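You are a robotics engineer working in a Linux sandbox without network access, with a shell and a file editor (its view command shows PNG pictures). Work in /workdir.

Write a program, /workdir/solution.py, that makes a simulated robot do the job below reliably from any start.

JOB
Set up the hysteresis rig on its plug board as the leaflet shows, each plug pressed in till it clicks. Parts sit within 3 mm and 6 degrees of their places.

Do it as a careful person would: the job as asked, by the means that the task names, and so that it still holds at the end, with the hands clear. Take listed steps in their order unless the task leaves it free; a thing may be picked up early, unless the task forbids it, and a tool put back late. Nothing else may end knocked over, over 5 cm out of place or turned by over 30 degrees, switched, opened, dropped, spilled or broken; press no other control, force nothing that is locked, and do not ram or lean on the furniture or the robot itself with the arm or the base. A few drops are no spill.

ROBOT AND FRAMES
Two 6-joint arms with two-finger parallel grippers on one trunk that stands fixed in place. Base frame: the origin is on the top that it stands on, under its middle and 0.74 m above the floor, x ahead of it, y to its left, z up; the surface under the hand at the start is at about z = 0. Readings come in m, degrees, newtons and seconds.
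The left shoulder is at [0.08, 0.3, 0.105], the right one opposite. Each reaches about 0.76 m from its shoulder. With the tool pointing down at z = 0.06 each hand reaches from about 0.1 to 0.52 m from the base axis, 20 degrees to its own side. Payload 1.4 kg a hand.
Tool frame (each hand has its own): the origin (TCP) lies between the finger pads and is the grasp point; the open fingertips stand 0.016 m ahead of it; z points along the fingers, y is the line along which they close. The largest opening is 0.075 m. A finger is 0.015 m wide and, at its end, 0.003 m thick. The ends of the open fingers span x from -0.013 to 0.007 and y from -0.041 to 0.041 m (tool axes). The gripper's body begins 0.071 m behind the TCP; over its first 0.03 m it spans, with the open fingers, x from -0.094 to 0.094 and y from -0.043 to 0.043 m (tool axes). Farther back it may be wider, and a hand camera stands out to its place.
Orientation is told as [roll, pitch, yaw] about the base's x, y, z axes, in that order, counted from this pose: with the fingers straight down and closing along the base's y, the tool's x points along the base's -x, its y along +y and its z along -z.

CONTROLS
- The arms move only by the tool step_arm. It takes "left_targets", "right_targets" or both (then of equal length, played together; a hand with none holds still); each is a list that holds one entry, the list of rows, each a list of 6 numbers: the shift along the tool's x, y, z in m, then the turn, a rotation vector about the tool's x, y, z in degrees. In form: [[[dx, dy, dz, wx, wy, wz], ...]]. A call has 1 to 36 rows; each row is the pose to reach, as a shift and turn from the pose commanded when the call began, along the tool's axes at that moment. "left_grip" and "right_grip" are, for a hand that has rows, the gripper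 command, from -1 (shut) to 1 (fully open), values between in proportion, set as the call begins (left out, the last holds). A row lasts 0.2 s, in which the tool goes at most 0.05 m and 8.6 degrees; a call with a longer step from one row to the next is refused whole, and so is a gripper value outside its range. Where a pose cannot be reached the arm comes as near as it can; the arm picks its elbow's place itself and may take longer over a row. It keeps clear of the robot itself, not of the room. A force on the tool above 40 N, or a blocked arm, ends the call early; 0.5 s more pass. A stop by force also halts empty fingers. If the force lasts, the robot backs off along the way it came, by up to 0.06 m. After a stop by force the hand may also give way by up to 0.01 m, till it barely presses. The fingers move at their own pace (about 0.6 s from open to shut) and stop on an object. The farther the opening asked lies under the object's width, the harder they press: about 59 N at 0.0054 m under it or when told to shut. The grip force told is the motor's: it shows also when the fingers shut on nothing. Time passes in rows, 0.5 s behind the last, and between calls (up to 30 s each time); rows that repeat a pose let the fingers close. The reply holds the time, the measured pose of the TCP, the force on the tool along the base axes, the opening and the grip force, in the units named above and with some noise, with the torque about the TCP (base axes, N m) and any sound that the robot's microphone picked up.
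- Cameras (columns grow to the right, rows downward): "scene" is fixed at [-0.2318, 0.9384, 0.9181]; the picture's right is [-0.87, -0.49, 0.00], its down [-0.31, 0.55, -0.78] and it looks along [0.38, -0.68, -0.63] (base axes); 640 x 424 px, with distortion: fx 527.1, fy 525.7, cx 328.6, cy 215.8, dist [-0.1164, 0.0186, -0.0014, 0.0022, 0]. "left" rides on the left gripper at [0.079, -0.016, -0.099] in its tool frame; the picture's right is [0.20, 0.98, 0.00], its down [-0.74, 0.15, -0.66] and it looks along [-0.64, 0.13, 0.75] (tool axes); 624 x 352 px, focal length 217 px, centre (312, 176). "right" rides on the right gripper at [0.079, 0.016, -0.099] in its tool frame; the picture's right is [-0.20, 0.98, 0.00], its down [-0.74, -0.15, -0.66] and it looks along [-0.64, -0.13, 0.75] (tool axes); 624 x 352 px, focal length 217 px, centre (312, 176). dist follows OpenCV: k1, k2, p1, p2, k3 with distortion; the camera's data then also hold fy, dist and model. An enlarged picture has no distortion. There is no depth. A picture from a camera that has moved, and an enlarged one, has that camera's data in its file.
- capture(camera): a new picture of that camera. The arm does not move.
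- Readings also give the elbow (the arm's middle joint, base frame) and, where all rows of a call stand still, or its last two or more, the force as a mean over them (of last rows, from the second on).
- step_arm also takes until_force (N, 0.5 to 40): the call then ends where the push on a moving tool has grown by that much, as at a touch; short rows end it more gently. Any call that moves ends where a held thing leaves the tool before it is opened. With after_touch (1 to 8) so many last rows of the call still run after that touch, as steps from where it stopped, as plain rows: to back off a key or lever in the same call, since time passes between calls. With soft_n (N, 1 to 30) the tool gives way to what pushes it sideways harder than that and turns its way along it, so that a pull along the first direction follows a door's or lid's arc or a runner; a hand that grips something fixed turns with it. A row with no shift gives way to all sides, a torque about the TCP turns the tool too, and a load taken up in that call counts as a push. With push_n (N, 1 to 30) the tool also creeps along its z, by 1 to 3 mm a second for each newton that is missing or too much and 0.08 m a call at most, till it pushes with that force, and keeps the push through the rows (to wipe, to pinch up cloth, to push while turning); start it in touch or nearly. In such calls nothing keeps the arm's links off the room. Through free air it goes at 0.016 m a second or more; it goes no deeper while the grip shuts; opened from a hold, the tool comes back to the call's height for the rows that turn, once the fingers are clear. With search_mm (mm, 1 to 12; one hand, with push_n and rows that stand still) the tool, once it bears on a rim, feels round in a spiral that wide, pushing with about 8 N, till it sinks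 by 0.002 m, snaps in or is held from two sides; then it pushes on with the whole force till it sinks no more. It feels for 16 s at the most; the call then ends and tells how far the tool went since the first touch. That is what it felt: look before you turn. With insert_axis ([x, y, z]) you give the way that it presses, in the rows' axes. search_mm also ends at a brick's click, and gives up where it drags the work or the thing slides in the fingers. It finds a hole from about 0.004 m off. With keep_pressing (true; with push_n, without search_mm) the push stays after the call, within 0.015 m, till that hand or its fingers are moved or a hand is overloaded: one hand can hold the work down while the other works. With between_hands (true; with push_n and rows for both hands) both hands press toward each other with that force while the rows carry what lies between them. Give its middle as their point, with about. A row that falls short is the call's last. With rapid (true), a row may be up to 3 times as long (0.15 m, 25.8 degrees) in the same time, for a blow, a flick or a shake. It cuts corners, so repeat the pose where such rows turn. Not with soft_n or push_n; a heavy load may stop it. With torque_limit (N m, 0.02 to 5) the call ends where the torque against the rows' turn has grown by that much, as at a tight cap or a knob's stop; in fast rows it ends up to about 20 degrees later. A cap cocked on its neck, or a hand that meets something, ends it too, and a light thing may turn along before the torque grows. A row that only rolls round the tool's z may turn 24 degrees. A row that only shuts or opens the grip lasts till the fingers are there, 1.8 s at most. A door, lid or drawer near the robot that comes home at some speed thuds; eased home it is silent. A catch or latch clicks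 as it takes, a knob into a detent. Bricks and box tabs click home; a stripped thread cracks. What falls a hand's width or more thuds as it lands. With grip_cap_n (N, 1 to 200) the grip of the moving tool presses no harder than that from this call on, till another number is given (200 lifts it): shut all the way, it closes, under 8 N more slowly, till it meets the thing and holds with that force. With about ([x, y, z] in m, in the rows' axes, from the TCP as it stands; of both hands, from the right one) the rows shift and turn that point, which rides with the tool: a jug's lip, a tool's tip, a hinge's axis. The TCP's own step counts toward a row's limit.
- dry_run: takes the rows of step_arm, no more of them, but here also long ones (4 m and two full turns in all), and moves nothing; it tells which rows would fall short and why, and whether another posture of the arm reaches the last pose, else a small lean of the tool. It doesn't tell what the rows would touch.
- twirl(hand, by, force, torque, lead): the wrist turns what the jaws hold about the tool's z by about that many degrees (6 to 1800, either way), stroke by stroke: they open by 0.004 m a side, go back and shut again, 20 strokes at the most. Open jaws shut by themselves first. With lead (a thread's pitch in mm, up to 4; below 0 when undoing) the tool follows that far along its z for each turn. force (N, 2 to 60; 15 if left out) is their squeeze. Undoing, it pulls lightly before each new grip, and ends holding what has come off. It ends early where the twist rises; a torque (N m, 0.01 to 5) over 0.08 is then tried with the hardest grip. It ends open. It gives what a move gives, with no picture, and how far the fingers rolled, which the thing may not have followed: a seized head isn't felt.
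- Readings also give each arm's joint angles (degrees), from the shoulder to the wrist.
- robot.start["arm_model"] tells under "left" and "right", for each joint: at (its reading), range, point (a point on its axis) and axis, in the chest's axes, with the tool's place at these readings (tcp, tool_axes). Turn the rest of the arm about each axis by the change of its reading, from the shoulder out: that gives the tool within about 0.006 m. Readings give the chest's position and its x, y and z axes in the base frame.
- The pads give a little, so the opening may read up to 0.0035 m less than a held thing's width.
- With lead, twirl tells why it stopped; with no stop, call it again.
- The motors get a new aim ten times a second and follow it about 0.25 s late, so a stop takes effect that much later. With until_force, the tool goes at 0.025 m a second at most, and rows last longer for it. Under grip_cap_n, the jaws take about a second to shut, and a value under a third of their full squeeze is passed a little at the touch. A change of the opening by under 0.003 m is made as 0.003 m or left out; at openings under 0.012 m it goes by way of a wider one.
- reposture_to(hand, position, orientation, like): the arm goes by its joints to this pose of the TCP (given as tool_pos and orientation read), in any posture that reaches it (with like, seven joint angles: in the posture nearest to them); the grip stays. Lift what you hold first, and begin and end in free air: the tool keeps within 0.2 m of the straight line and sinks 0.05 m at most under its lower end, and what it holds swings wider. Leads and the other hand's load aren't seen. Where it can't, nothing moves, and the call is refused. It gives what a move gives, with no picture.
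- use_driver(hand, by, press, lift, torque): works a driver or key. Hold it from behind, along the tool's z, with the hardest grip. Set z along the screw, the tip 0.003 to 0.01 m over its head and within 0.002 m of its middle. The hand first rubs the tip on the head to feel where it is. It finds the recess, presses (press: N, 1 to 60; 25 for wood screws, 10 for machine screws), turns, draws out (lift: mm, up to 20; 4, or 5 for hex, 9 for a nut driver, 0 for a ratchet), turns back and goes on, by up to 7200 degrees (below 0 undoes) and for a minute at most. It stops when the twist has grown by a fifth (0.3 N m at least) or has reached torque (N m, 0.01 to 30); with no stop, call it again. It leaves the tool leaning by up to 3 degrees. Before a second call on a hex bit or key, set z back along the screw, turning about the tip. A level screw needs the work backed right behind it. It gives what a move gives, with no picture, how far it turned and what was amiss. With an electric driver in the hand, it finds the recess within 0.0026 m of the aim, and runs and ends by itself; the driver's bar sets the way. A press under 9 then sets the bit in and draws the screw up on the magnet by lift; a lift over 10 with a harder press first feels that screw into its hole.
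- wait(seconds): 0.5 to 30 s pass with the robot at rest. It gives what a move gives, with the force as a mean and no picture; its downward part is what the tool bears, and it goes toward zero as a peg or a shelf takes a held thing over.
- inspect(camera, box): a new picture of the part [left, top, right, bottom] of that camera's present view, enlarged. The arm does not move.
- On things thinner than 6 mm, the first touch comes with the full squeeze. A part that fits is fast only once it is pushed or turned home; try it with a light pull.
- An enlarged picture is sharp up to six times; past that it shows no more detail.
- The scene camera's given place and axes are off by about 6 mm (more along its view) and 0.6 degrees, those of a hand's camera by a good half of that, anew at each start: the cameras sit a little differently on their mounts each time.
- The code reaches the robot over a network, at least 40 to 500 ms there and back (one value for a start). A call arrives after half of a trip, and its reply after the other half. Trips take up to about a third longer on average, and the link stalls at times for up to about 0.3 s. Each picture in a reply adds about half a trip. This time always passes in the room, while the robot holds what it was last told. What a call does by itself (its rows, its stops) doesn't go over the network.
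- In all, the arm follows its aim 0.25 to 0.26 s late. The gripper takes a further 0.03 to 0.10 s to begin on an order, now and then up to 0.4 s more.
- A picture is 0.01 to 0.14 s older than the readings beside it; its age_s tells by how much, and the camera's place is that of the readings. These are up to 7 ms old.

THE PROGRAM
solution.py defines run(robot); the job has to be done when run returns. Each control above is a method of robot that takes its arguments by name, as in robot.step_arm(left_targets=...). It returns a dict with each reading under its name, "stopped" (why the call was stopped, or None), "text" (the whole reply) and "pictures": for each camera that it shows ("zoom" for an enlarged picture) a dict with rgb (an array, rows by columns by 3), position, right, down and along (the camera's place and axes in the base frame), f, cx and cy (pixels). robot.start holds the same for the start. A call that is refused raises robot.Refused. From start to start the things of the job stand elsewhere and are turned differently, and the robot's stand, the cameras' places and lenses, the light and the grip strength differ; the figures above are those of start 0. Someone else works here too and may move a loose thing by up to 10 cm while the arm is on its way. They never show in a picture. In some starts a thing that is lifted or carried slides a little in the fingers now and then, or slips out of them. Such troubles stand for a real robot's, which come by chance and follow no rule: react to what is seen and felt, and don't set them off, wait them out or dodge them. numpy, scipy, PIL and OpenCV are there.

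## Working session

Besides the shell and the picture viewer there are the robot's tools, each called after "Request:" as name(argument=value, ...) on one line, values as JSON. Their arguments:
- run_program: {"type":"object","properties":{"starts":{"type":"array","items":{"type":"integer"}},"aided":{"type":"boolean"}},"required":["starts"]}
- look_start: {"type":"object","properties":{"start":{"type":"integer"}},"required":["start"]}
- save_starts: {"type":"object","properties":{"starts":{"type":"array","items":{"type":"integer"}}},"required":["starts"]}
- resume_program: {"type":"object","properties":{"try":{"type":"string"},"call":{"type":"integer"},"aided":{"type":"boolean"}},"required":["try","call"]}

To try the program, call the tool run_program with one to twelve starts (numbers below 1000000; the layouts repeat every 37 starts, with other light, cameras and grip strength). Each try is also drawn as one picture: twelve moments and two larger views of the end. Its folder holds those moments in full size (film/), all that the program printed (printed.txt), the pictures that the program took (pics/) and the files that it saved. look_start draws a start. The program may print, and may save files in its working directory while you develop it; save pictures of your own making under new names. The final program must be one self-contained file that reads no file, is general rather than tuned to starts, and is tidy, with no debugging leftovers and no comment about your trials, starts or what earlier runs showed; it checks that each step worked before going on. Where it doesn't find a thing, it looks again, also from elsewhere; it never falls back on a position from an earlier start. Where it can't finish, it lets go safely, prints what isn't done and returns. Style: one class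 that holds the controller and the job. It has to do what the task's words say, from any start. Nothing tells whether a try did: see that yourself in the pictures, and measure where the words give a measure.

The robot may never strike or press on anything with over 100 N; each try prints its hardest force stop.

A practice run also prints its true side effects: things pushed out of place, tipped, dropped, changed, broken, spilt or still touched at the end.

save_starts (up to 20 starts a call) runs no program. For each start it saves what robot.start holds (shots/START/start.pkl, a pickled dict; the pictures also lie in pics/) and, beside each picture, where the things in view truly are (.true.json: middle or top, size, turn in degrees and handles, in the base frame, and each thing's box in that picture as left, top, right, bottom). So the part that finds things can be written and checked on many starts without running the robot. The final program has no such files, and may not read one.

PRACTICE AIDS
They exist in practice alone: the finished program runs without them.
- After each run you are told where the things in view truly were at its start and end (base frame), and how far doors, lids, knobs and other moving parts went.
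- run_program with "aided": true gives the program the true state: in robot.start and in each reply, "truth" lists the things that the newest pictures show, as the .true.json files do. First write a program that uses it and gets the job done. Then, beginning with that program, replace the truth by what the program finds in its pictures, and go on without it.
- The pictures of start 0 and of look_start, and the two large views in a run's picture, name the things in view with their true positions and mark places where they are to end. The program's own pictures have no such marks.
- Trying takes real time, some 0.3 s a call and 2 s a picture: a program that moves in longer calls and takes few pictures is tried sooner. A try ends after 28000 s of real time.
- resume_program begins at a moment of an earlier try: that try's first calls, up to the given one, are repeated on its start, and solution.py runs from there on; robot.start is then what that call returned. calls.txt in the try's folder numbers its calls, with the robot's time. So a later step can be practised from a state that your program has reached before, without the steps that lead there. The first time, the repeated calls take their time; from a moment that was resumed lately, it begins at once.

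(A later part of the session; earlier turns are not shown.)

View /workdir/viz/strip.png

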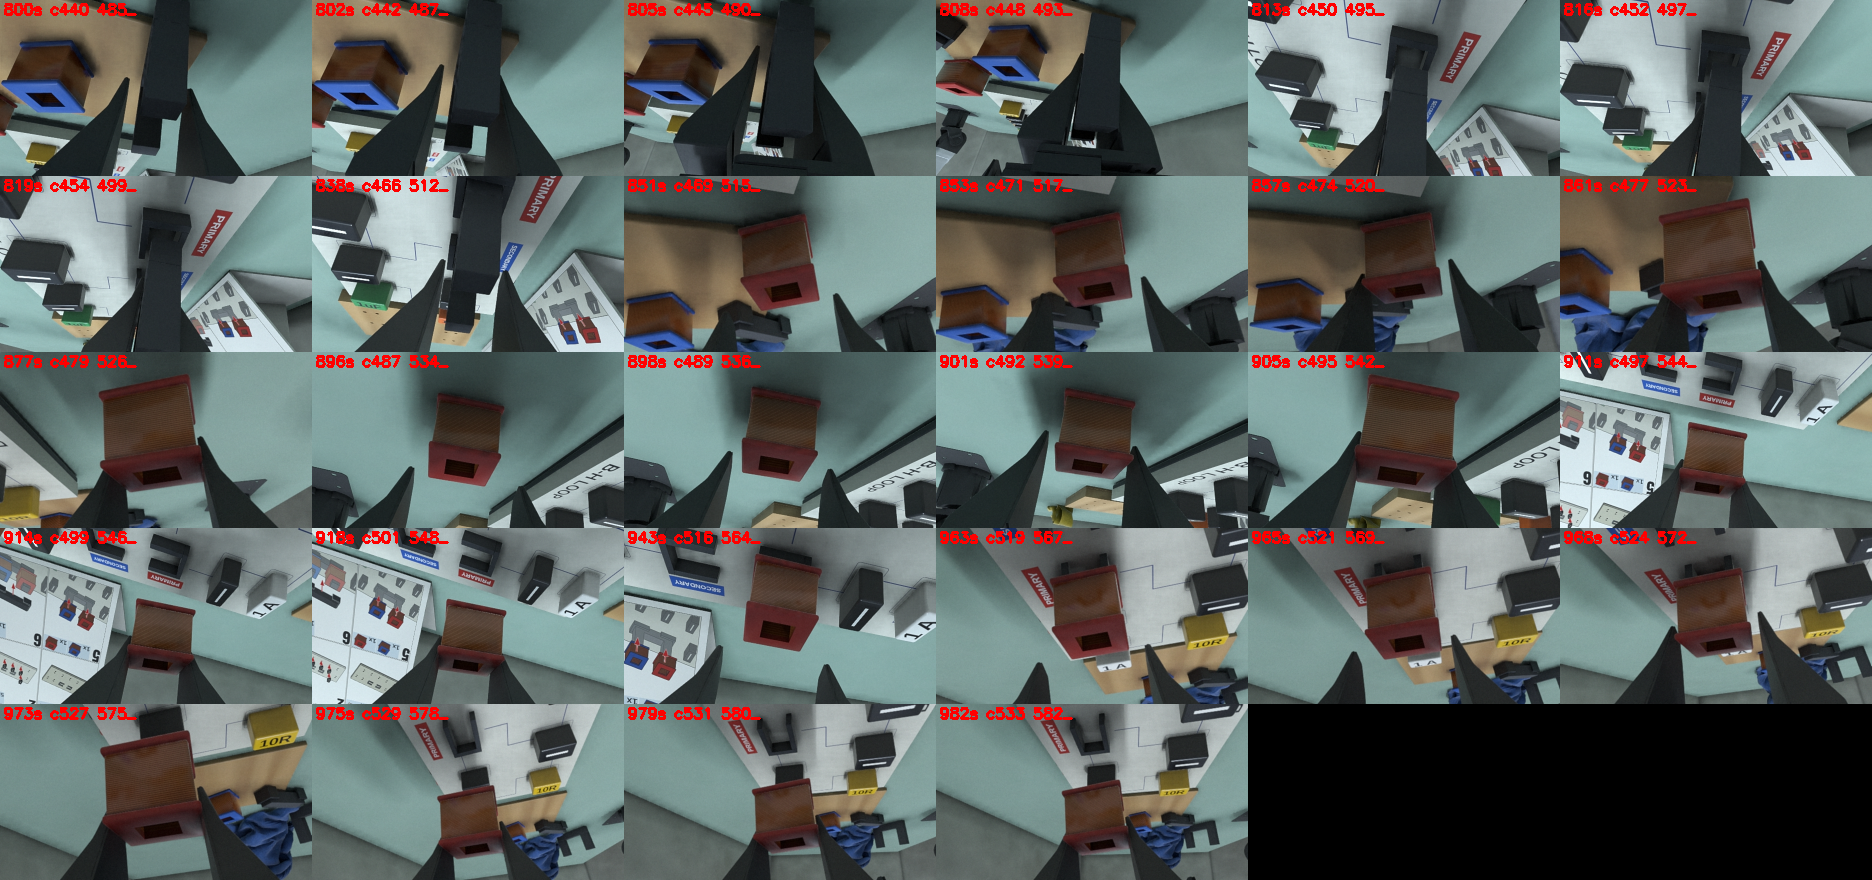

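```bash
cd /workdir; wc -l src/*.py solution.py
```

```text
FINAL build = old/solution_051.py; random test starts (12 a run): [652831, 341088, 772998, 396373, 676888, 486826, 612764, 435139, 941446, 284909, 628730, 297044, 199293, 645280, 547753, 17033, 557367, 699343, 286992, 995890, 65935, 512225, 749243, 746602, 66109, 762232, 970068, 649058, 165707, 173148, 470356, 887330, 381424, 959174, 462376, 852901, 436134]
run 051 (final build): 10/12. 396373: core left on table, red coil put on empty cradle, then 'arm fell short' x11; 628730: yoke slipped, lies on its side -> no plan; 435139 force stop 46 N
   143 src/a_geom.py
   213 src/b_shapes.py
   237 src/c_vision.py
    61 src/d_calib.py
   295 src/e_find.py
   337 src/f_plan.py
   897 src/g_rig.py
  2160 solution.py
  4343 total
```

```bash
cd /workdir; sed -n 1,420p src/g_rig.py
```

```text
# ---------------------------------------------------------------- the robot at work

# Joint angles of the right arm; the left arm mirrors them.
PARK = (-40, -15, 105, 80, 0, 0)
SURVEY = [(-35, -9, 93, 80, -17, 7), (-7, -16, 95, 77, 14, 78), (2, 13, 80, 74, 36, 99), (42, -8, 102, 79, 20, 107),
          (52, -13, 100, 77, -5, -32), (30, -31, 128, 25, 44, -93), (49, 1, 86, 79, 11, -87), (-37, 5, 88, 82, -45, -83),
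          (0, 8, 107, 80, -39, -34)]
SURVEY_CHANGE = (5, 0, 0, 0, 0, 8)  # Each further survey looks from somewhat other places.
MIRROR = {"right": np.ones(6), "left": np.array([-1, 1, 1, 1, -1, -1])}
PLAY = np.array([0.6, 0, 0, 0.5, 1, 1.2])
WIDEST, LOOKING = 0.075, 0.019
BLOCKED = 3.6 * MM  # A lag beyond what the joints' friction makes.
PROUD = 2.4 * MM  # How high a plug stands in its socket before it clicks.
CORE_SEAT = shift(0, CRADLE_Y * MM, BOARD_TOP * MM)
# The leaflet's steps: the parts of each and their places on the board.
STEPS = [[(kind, shift(x * MM, y * MM, BOARD_TOP * MM)) for kind in kinds for x, y in SOCKETS[kind]]
         for kinds in (("link",), ("white", "yellow", "orange", "green"))]
STEPS += [[("core", CORE_SEAT)], *([(kind, CORE_SEAT @ shift(x * MM, 0, 0.04))] for kind, x in COILS.items()),
          [("yoke", CORE_SEAT @ shift(z=0.07))]]
NAMES = {"link": "link plug", "white": "fuse plug", "yellow": "yellow resistor plug", "orange": "orange resistor plug",
         "green": "capacitor plug", "core": "ferrite core", "red": "red coil", "blue": "blue coil", "yoke": "ferrite yoke"}
MOST_TROUBLES, MOST_TRANSFERS, MOST_DABS, MOST_TIPS = 14, 80, 12, 6


class HysteresisRig:
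    """The controller of both arms and the job. Whatever goes wrong raises an error and leads to a new survey."""

    def __init__(self, robot):
        self.robot, self.rng = robot, np.random.default_rng(0)
        self.held, self.way_out, self.stations, self.shunned, self.clicked = None, {}, {}, [], False
        self.lens = {hand: robot.start["pictures"][hand] for hand in HANDS}
        self.read, self.joints, self.width, self.mounts, self.zero = {}, {}, {}, {}, dict.fromkeys(HANDS, 0)
        self.note(robot.start)
        for hand in HANDS:
            # The tool's readings lie a steady bit beside the cameras' places, and are brought in line with them.
            self.mounts[hand] = inverse(self.read[hand]) @ self.camera_pose(self.lens[hand])
            self.zero[hand] = self.read[hand][:3, :3] @ (self.mounts[hand][:3, 3] - CAMERA_PLACE[hand])
            self.mounts[hand][:3, 3] = CAMERA_PLACE[hand]
        self.note(robot.start)
        self.aim, self.aim_known = dict(self.read), dict.fromkeys(HANDS, True)
        self.errors = np.zeros(ERROR_COUNT)
        self.arms = {hand: arm_errors(self.errors, hand) for hand in HANDS}
        self.cast, self.slabs, self.parts, self.parked, self.cloth = {}, {}, [], {}, np.zeros(MAP_SIZE, np.float32)
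        self.steps = [[Record(kind=kind, pose=pose, part=None, home=False, pokes=0) for kind, pose in step] for step in STEPS]

    # ------------------------------------------------------------ moving

    def note(self, reply):
        self.reply = reply
        self.clicked |= "snap" in reply["text"]
        for hand in HANDS:
            pose = shift(*np.array(reply[hand + "_tool_pos"]) + self.zero[hand])
            pose[:3, :3] = Rotation.from_euler("xyz", reply[hand + "_orientation"], degrees=True).as_matrix() @ DOWN[:3, :3]
            self.read[hand], self.joints[hand], self.width[hand] = pose, backward(hand, pose), reply[hand + "_grip_width"]

    def tool(self, hand):
        return true_tool(self.arms[hand], self.joints[hand])

    def lag(self, hand):
        """How far the tool is above the pose that it was sent to: it grows as the tool presses on something."""
        return self.read[hand][2, 3] - self.aim[hand][2, 3]

    def play(self, hand, rows, touching=False, **options):
        """Sends the arm through rows of joint angles and keeps track of the pose that it was last sent to."""
        if joint_room(np.array(rows)).min() < -1:
            raise RuntimeError("a pose is out of reach")
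        poses = forward(hand, np.array(rows))
        for first in range(0, len(poses), 36):
            steps = [twist_of(inverse(self.aim[hand]) @ pose) / (1, 1, 1, DEG, DEG, DEG) for pose in poses[first:first + 36]]
            self.note(self.robot.step_arm(**{hand + "_targets": [np.array(steps).tolist()]}, **options))
            self.aim[hand] = poses[first:first + 36][-1]
            self.trace_move(hand, len(steps), touching, options)  #D
            miss = twist_of(inverse(self.aim[hand]) @ self.read[hand])
            allowed = np.inf if touching or not self.aim_known[hand] else 0.015
            if self.reply["stopped"] or np.linalg.norm(miss[:3]) > (4 * MM if "out of reach" in self.reply["text"] else allowed):
                # A hand that presses reads far from where it was sent to, even where that was not quite reached.
                if self.reply["stopped"] or not touching:
                    self.aim[hand] = self.read[hand]
                self.aim_known[hand] = False
                raise RuntimeError(self.reply["stopped"] or "the arm fell short")
        if not touching:
            self.aim[hand] = self.aim[hand] @ pose_of(miss * (0.3 if self.aim_known[hand] else 1))
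            self.aim_known[hand] = True

    def follow(self, hand, waypoints, pace=0.04, **options):
        """Moves through joint waypoints, slowly at both ends."""
        waypoints = [backward(hand, self.aim[hand]), *waypoints]
        if not np.isfinite(waypoints).all():
            raise RuntimeError("a pose is out of reach")
        dense = np.concatenate([np.linspace(a, b, 25) for a, b in zip(waypoints, waypoints[1:])])
        poses = forward(hand, dense)
        way = np.r_[0, np.cumsum([max(distance, angle * 0.005) + 1e-7 for distance, angle in map(apart, poses, poses[1:])])]
        speed = np.minimum(min(pace, 0.038), 0.008 + 0.5 * np.minimum(way, way[-1] - way))
        clock = np.r_[0, np.cumsum(np.diff(way) / np.maximum(speed[1:], speed[:-1]))]
        ticks = np.linspace(0, clock[-1], int(clock[-1]) + 2)[1:]
        rows = np.stack([np.interp(ticks, clock, column) for column in dense.T], 1)
        self.play(hand, [*rows, rows[-1]], **options)

    def line(self, hand, tool, pace=0.02, **options):
        """Moves the tool straight to a pose."""
        start = true_tool(self.arms[hand], backward(hand, self.aim[hand]))
        twist = twist_of(inverse(start) @ tool)
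        tools = np.array([start @ pose_of(twist * share) for share in (0.25, 0.5, 0.75, 1)])
        self.follow(hand, joints_for(self.arms[hand], tools), pace, **options)

    def ease_to(self, hand, tool, touching=False):
        """Comes down to a pose with every joint turning one way, so that its play always lies on the same side."""
        joints, above = joints_for(self.arms[hand], np.array([tool, shift(z=6 * MM) @ tool]))
        start = above + np.where(above - joints > -0.1, PLAY, -PLAY)
        now = backward(hand, self.aim[hand])
        lead = np.linspace(now, start, 2 + int(np.nan_to_num(abs(start - now)).max() / 3.5))[1:]
        self.play(hand, [*lead, start, (start + joints) / 2, joints, joints], touching)

    def bear(self, hand, tool, force):
        """Bears down at a pose with about so many newtons; every joint is sent ahead by what it will yield."""
        joints = pushing(hand, joints_for(self.arms[hand], shift(z=-force * FLEX) @ tool), np.array([0, 0, -force]))
        if body_room(hand, joints[None], gripper_points(hand, self.width[hand]))[0] > 5 * MM:
            self.follow(hand, [joints], 0.006, touching=True)

    def set_fingers(self, hand, opening, touching=True):
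        self.play(hand, [backward(hand, self.aim[hand])], touching, **self.grip(hand, opening))

    @staticmethod
    def grip(hand, opening):
        return {hand + "_grip": float(np.clip(2 * opening / WIDEST - 1, -1, 1))}

    def heights(self, without=None, more=()):
        """The height map of everything that is known to stand on the table."""
        slabs = {name: pose for name, pose in self.slabs.items() if name != "leaflet"}
        leaflet = leaflet_solids(self.slabs["leaflet"]) if "leaflet" in self.slabs else []
        fixtures = placed(FIXTURES, self.arms["left"].stand)
        return height_map([*fixtures, *leaflet, *solids_of(slabs, self.standing(without)), *more])

    def standing(self, without=None):
        return [part for part in self.parts if part is not without and not (self.held and part is self.held.part)]

    def holds(self, hand):
        return self.held is not None and self.held.hand == hand

    def tool_points(self, hand, opening):
        """Points on the gripper and on what it holds."""
        if self.holds(hand):
            load = carry(inverse(self.held.grasp), SHAPES[self.held.part.kind].outline)
            return np.r_[gripper_points(hand, self.width[hand]), load]
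        return gripper_points(hand, opening)

    def travel(self, hand, joints, opening=LOOKING):
        """Goes round or over everything to these joint angles; the other arm is parked first."""
        other = OTHER[hand]
        if not np.allclose(joints, PARK * MIRROR[hand]):
            self.park(other)
        heights = self.heights(more=arm_solids(self.arms[other], self.joints[other], self.width[other]))
        near_map, points = widened(heights, MM) - 2 * MM, self.tool_points(hand, opening)
        here = arm_points(self.arms[hand], self.joints[hand], points)
        for margin, cloth, shaft in ((0.02, 1, 0), (0.008, 0.5, 0), (0.005, 0, 0), (0.005, 0, 0.008), (0.003, 0, 0.025)):
            far_map = widened(np.maximum(heights, cloth * self.cloth), margin)
            maps = (vacated(each, here, shaft) for each in (near_map, far_map))
            path = route(*maps, self.arms[hand], self.joints[hand], joints, points, self.rng)
            if path:
                return self.follow(hand, path, 2 * margin, **({} if self.holds(hand) else self.grip(hand, opening)))
        raise RuntimeError("there is no free way")

    def park(self, hand):
        if abs(self.joints[hand] - PARK * MIRROR[hand]).max() > 4:
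            self.travel(hand, PARK * MIRROR[hand])

    def leave(self, hand):
        """Takes the hand out of a tight place by the way that was kept free for it."""
        if hand in self.way_out:
            self.line(hand, self.way_out.pop(hand))

    # ------------------------------------------------------------ looking

    @staticmethod
    def camera_pose(picture):
        u, _, v = np.linalg.svd(np.c_[picture["right"], picture["down"], picture["along"]])
        pose = shift(*picture["position"])
        pose[:3, :3] = u @ v
        return pose

    def mount(self, hand):
        return self.mounts[hand] @ self.arms[hand].mount

    def picture(self, hand, box=None):
        """A view from the hand's camera, enlarged to the box if one is given."""
        reply = self.robot.inspect(camera=hand, box=box) if box else self.robot.capture(camera=hand)
        picture = reply["pictures"]["zoom" if box else hand]
        self.clicked |= "snap" in reply["text"]
        self.read[hand] = self.camera_pose(picture) @ inverse(self.mounts[hand])
        self.joints[hand] = backward(hand, self.read[hand])
        view = Record(hand=hand, joints=self.joints[hand], rgb=picture["rgb"], f=picture["f"], whole=not box,
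                      centre=np.array([picture["cx"], picture["cy"]]) - 0.5, carried=gripper_solids(self.width[hand]),
                      image=cv2.GaussianBlur(picture["rgb"], (0, 0), 0.6), blurred=cv2.GaussianBlur(picture["rgb"], (0, 0), 1.8))
        self.set_pose(view)
        self.trace_view(view)  #D
        return view

    def set_pose(self, view):
        tool = true_tool(self.arms[view.hand], view.joints)
        view.pose, view.obstacles = tool @ self.mount(view.hand), placed(view.carried, tool)

    def prepare(self, view, margin):
        """Labels the view's colours, leaving out the hand."""
        view.labels = labelled(view.rgb, self.cast[view.hand])
        paint(view, view.obstacles, margin)
        view.pale = np.where(view.labels == LABEL["dark"], labelled(view.rgb, self.cast[view.hand], 2), view.labels)
        return view

    def look(self, hand, point, size):
        """An enlarged view that takes in so many metres round the point."""
        lens = self.lens[hand]
        whole = np.array(lens["rgb"].shape[1::-1])
        x, y, z = carry(inverse(self.tool(hand) @ self.mount(hand)), point[None])[0]
        extent = whole * np.clip(size * lens["f"] / z / whole[1], 1 / 6, 1)
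        corner = np.clip(np.array([x, y]) / z * lens["f"] + (lens["cx"], lens["cy"]) - extent / 2, 0, whole - extent)
        return self.prepare(self.picture(hand, np.r_[corner, corner + extent].round().astype(int).tolist()), MM)

    def with_load(self, view):
        """The view with what the hand holds counted as a part of the hand."""
        if self.holds(view.hand):
            view.carried = view.carried + placed(SHAPES[self.held.part.kind].solids, inverse(self.held.grasp))
            self.set_pose(view)
        return view

    def look_around(self, point, count, size=0.14):
        """Near views of a point from different sides."""
        far_map, solids = widened(np.maximum(self.heights(), self.cloth), 0.025), solids_of(self.slabs, self.standing())
        choices = {hand: viewpoints(far_map, self.arms[hand], self.mount(hand), point, solids,
                                    self.tool_points(hand, LOOKING), self.rng) for hand in HANDS}
        hand = max(HANDS, key=lambda hand: len(choices[hand][0]))
        joints, eyes = choices[hand]
        views = []
        for index in spread_out(eyes, min(count, len(eyes))) if len(eyes) else ():
            self.travel(hand, joints[index])
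            views.append(self.prepare(self.with_load(self.look(hand, point, size)), 3 * MM))
        return views

    def survey(self):
        """Looks over the whole table with both hands, and learns from it where everything is, the hands included."""
        views = []
        for hand in HANDS:
            self.park(hand)
        for hand in HANDS:
            width, height = self.lens[hand]["rgb"].shape[1::-1]
            poses, heights = SURVEY * MIRROR[hand], widened(self.heights(), 0.012)
            if hand in self.cast:
                poses = poses + self.rng.uniform(-1, 1, poses.shape) * SURVEY_CHANGE
            for joints in poses[arm_is_clear(heights, self.arms[hand], poses, self.tool_points(hand, LOOKING))]:
                self.travel(hand, joints)
                boxes = [0, 0, width // 2, height // 2], [width // 2, 0, width, height // 2], None
                views += [self.with_load(self.picture(hand, box)) for box in boxes]
            if hand not in self.cast:
                self.cast[hand] = colour_cast([view for view in views if view.hand == hand])
        self.locate_slabs([self.prepare(view, 3 * MM) for view in views])
        self.parked = {hand: widened(height_map(arm_solids(arm, PARK * MIRROR[hand], LOOKING)), 8 * MM) - 8 * MM
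                       for hand, arm in self.arms.items()}
        self.locate_parts(views)

    def locate_slabs(self, views):
        """Finds the board, the block, the tray and the leaflet, and the arms' errors from how they show."""
        wholes = [view for view in views if view.whole]

        def sightings(name, pose, reaches, prior):
            result = []
            for group in (views[first:first + 3] for first in range(0, len(views), 3)):
                found = fit(group if reaches[0] < 10 else group[2:], SHAPES[name], pose, prior, reaches)
                if found.count > 50 and found.score > 0.4:
                    information = loosened(found.information * found.score ** 4, stiffness(0.6, 0.12)) + np.eye(6)
                    result.append(Record(hand=group[0].hand, name=name, joints=group[0].joints,
                                         seen=inverse(group[0].pose) @ found.pose, root=np.linalg.cholesky(information).T,
                                         weight=(found.score - 0.4) * found.count))
            return result

        def learn(slabs, seen):
            if len(seen) < 3:
                raise RuntimeError("the plug board does not show")
            self.errors, slabs, _ = calibrate(self.errors, slabs, seen, self.mounts)
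            self.arms = {hand: arm_errors(self.errors, hand) for hand in HANDS}
            for view in views:
                self.set_pose(view)
            return slabs

        def guesses(name, planes, yaws, least):
            found = slab_guesses(wholes, name, planes, yaws)
            if len(found) < least:
                raise RuntimeError(f"the {name} does not show")
            return found

        boards, trials = guesses("board", [shift(z=BOARD_TOP * MM)], range(0, 180, 6), 1)[:3], []
        for nudge, guess, way in itertools.product(NUDGES, boards, (0, 180)):
            pose = guess @ shift(*nudge) @ turn(2, way)
            seen = sightings("board", pose, (25, 15, 8, 4, 2, 1), stiffness(20, 4))
            trials.append((sum(sighting.weight for sighting in seen), pose, seen))
            if trials[-1][0] > 600:
                break
        _, board, seen = max(trials, key=lambda trial: trial[0])
        slabs = learn({"board": board}, seen)
        slabs = learn(slabs, sightings("board", slabs["board"], (12, 7, 4, 2, 1), stiffness(10, 2)))
        woods = sorted(guesses("block", [shift(z=0.014)], range(0, 180, 4), 2)[:2], key=lambda pose: pose[1, 3])
        slabs.update(block=shift(z=0.006) @ woods[0], tray=shift(z=0.006) @ woods[1])
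        for reaches, prior in (((12, 7, 4, 2, 1), stiffness(8, 1.5)), ((5, 3, 2, 1), stiffness(4, 0.7))):
            slabs = learn(slabs, sum((sightings(name, pose, reaches, prior) for name, pose in slabs.items()), []))
        leaning = [shift(x=x) @ turn(2, -90) @ turn(0, 60) @ shift(y=0.1525) for x in np.arange(0.38, 0.6, 0.015)]
        fits = [fit(wholes, SHAPES["leaflet"], pose, stiffness(20, 2), (20, 12, 6, 3, 2))
                for pose in guesses("leaflet", leaning, [0], 1)[:8]]
        slabs["leaflet"] = max(fits, key=lambda found: found.score).pose
        for name, pose in slabs.items():
            self.move_slab(name, pose)

    def move_slab(self, name, pose):
        """Notes a slab's new place; what is seated in it goes along."""
        for part in self.parts:
            if part.on == name:
                part.pose = pose @ inverse(self.slabs[name]) @ part.pose
        self.slabs[name] = pose

    def goals(self):
        return [goal for step in self.steps for goal in step]

    def locate_parts(self, views):
        """Finds the parts that are not yet in place; if one is doubtful or missing, it looks again from elsewhere."""
        self.check_goals(views)
        known = [goal.part for goal in self.goals() if goal.part]
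        former = [part for part in self.standing() if all(part is not other for other in known)]
        if self.held:
            self.held.part.pose = shift(z=1)
            known.append(self.held.part)
        for looks_left in (2, 1, 0):
            colours = colour_map(views, self.slabs, known)
            found = find_parts(views, colours, self.slabs, known, former, self.rng)
            for part in found:
                part.pose = part.pose if part.on else settled(part.kind, part.pose, self.slabs)
            self.parts = known + found
            self.cloth = cloth_heights(colours, solids_of(self.slabs, self.parts))
            self.trace_parts()  #D
            known = known + [part for part in found if part.merit > SURE]
            former = [part for part in found if part.merit <= SURE]
            missing = [kind for kind, count in PART_COUNTS.items() if sum(part.kind == kind for part in self.parts) < count]
            if not (former or missing) or not looks_left:
                break
            points = [middle_of(part) for part in former]
            points += [spot for kind in missing for spot in spots(colours, kind, solids_of(self.slabs, self.parts))[:2]]
            for point in points[:4]:
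                views = views + self.look_around(point, 3)
            for point in self.rng.choice(colours.points, 2, p=colours.unseen) if missing else ():
                views = views + self.look_around(point, 2, 0.3)
        for part in self.loose_parts():
            self.claim(part)

    def loose_parts(self):
        return [part for part in self.standing() if all(part is not goal.part for goal in self.goals())]

    def ways_round(self, goal):
        """The poses in which a part meets this goal."""
        return self.slabs["board"] @ goal.pose @ turn(2, np.arange(0, 360, 90 if goal.kind in COILS else 180))

    def claim(self, part):
        """Notes that a part is in its place if it is; a plug is home only once it has clicked."""
        plug = part.kind in SOCKETS
        for goal in self.goals():
            for pose in self.ways_round(goal) if goal.kind == part.kind and not goal.part else ():
                miss = inverse(pose) @ part.pose
                distance, angle = apart(shift(z=np.clip(miss[2, 3], 0, 0.012 * plug)), miss)
                if distance < 2.5 * MM and angle < 5:
                    goal.part, goal.home, part.on = part, not plug, "board"

    def check_goals(self, views):
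        """Takes back every goal whose part these views plainly do not show in its place."""
        for goal in self.goals():
            if goal.part:
                obstacles = solids_of(self.slabs, self.standing(goal.part))
                share, count = colour_share(views, SHAPES[goal.kind], goal.part.pose, obstacles)
                self.trace("check", goal.kind, share=share, count=count)  #D
                if count > 12 and share < 0.3:
                    goal.part.on, goal.part, goal.home = None, None, False

    def sight_slab(self, view, name):
        """Where this view shows the board or the block; its noted place follows by half."""
        others = {other: pose for other, pose in self.slabs.items() if other != name}
        obstacles = solids_of(others, self.standing()) + self.load_solids(view.hand)
        pose = self.slabs[name]
        frame = shift(*self.tool(view.hand)[:2, 3], pose[2, 3])
        found = refit(view, SHAPES[name], pose, frame, (4, 4, 1.5), (0.5, 0.5, 1.2), obstacles, self.rng)
        self.trace_fit(view, name, pose, found, obstacles)  #D
        if found.score < 0.3 and found.count > 15:
            raise RuntimeError(f"the {name} is not where it was")
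        step = twist_of(inverse(frame) @ found.pose @ inverse(pose) @ frame) * (0.5, 0.5, 0, 0, 0, 0.5)
        self.move_slab(name, frame @ pose_of(step) @ inverse(frame) @ pose)
        return found.pose

    def load_solids(self, hand):
        return placed(SHAPES[self.held.part.kind].solids, self.tool(hand) @ inverse(self.held.grasp)) if self.holds(hand) else []

    def sight(self, hand, part, again=False):
        """Where the hand, standing close before it, sees a part; how deep it lies follows from what bears it."""
        shape, level = SHAPES[part.kind], abs(part.pose[2, :3]).max() > 0.9999
        view = self.look(hand, middle_of(part), 0.12 if part.on or part.kind not in SOCKETS else 0.09)
        change, spread = np.eye(4), ((2.5, 2.5, 0.6), (0.3, 0.3, 4)) if level else ((2.5, 2.5, 1.5), (2, 2, 4))
        if again:
            spread = np.minimum(spread[0], 1.3), np.minimum(spread[1], 2)
        if part.on:
            change = self.sight_slab(view, part.on) @ inverse(self.slabs[part.on])
            spread = (0.3, 0.3, 0.4 if part.on == "block" else 3), (0.3, 0.3, 1)
        obstacles = placed(solids_of(self.slabs, self.standing(part)), change)
        frame = change @ shift(*part.pose[:3, 3] if part.on else middle_of(part))
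        found = refit(view, shape, change @ part.pose, frame, *spread, obstacles, self.rng)
        self.trace_fit(view, part.kind, change @ part.pose, found, obstacles)  #D
        if found.count > 10 and found.score < (0.2 if again or found.share > 0.6 else 0.3):
            raise RuntimeError(f"the {NAMES[part.kind]} is not where it was")
        weigh_ends(view, part, found.pose, obstacles)
        part.pose = settled(part.kind, found.pose, self.slabs) if level and not part.on else inverse(change) @ found.pose
        return found.pose

    def sight_held(self, view):
        """Measures how the part lies in the fingers: it keeps its distance from the camera, or has slid downwards."""
        held, tool = self.held, self.tool(view.hand)
        shape, pose = SHAPES[held.part.kind], tool @ inverse(between_pads(held.grasp, held.planned))
        sight = carry(inverse(held.grasp), shape.middle[None])[0] - self.mount(view.hand)[:3, 3]
        kept, slid = (refit(view, shape, pose, tool @ turn(1, np.arctan2(axis[0], axis[2]) / DEG), *spread, [], self.rng)
                      for axis, *spread in ((sight, (1, 0.5, 0.25), (0.3, 0.4, 0.3)), (tool[2], (0.5, 0.5, 5), (0.3, 1.5, 0.3))))
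```

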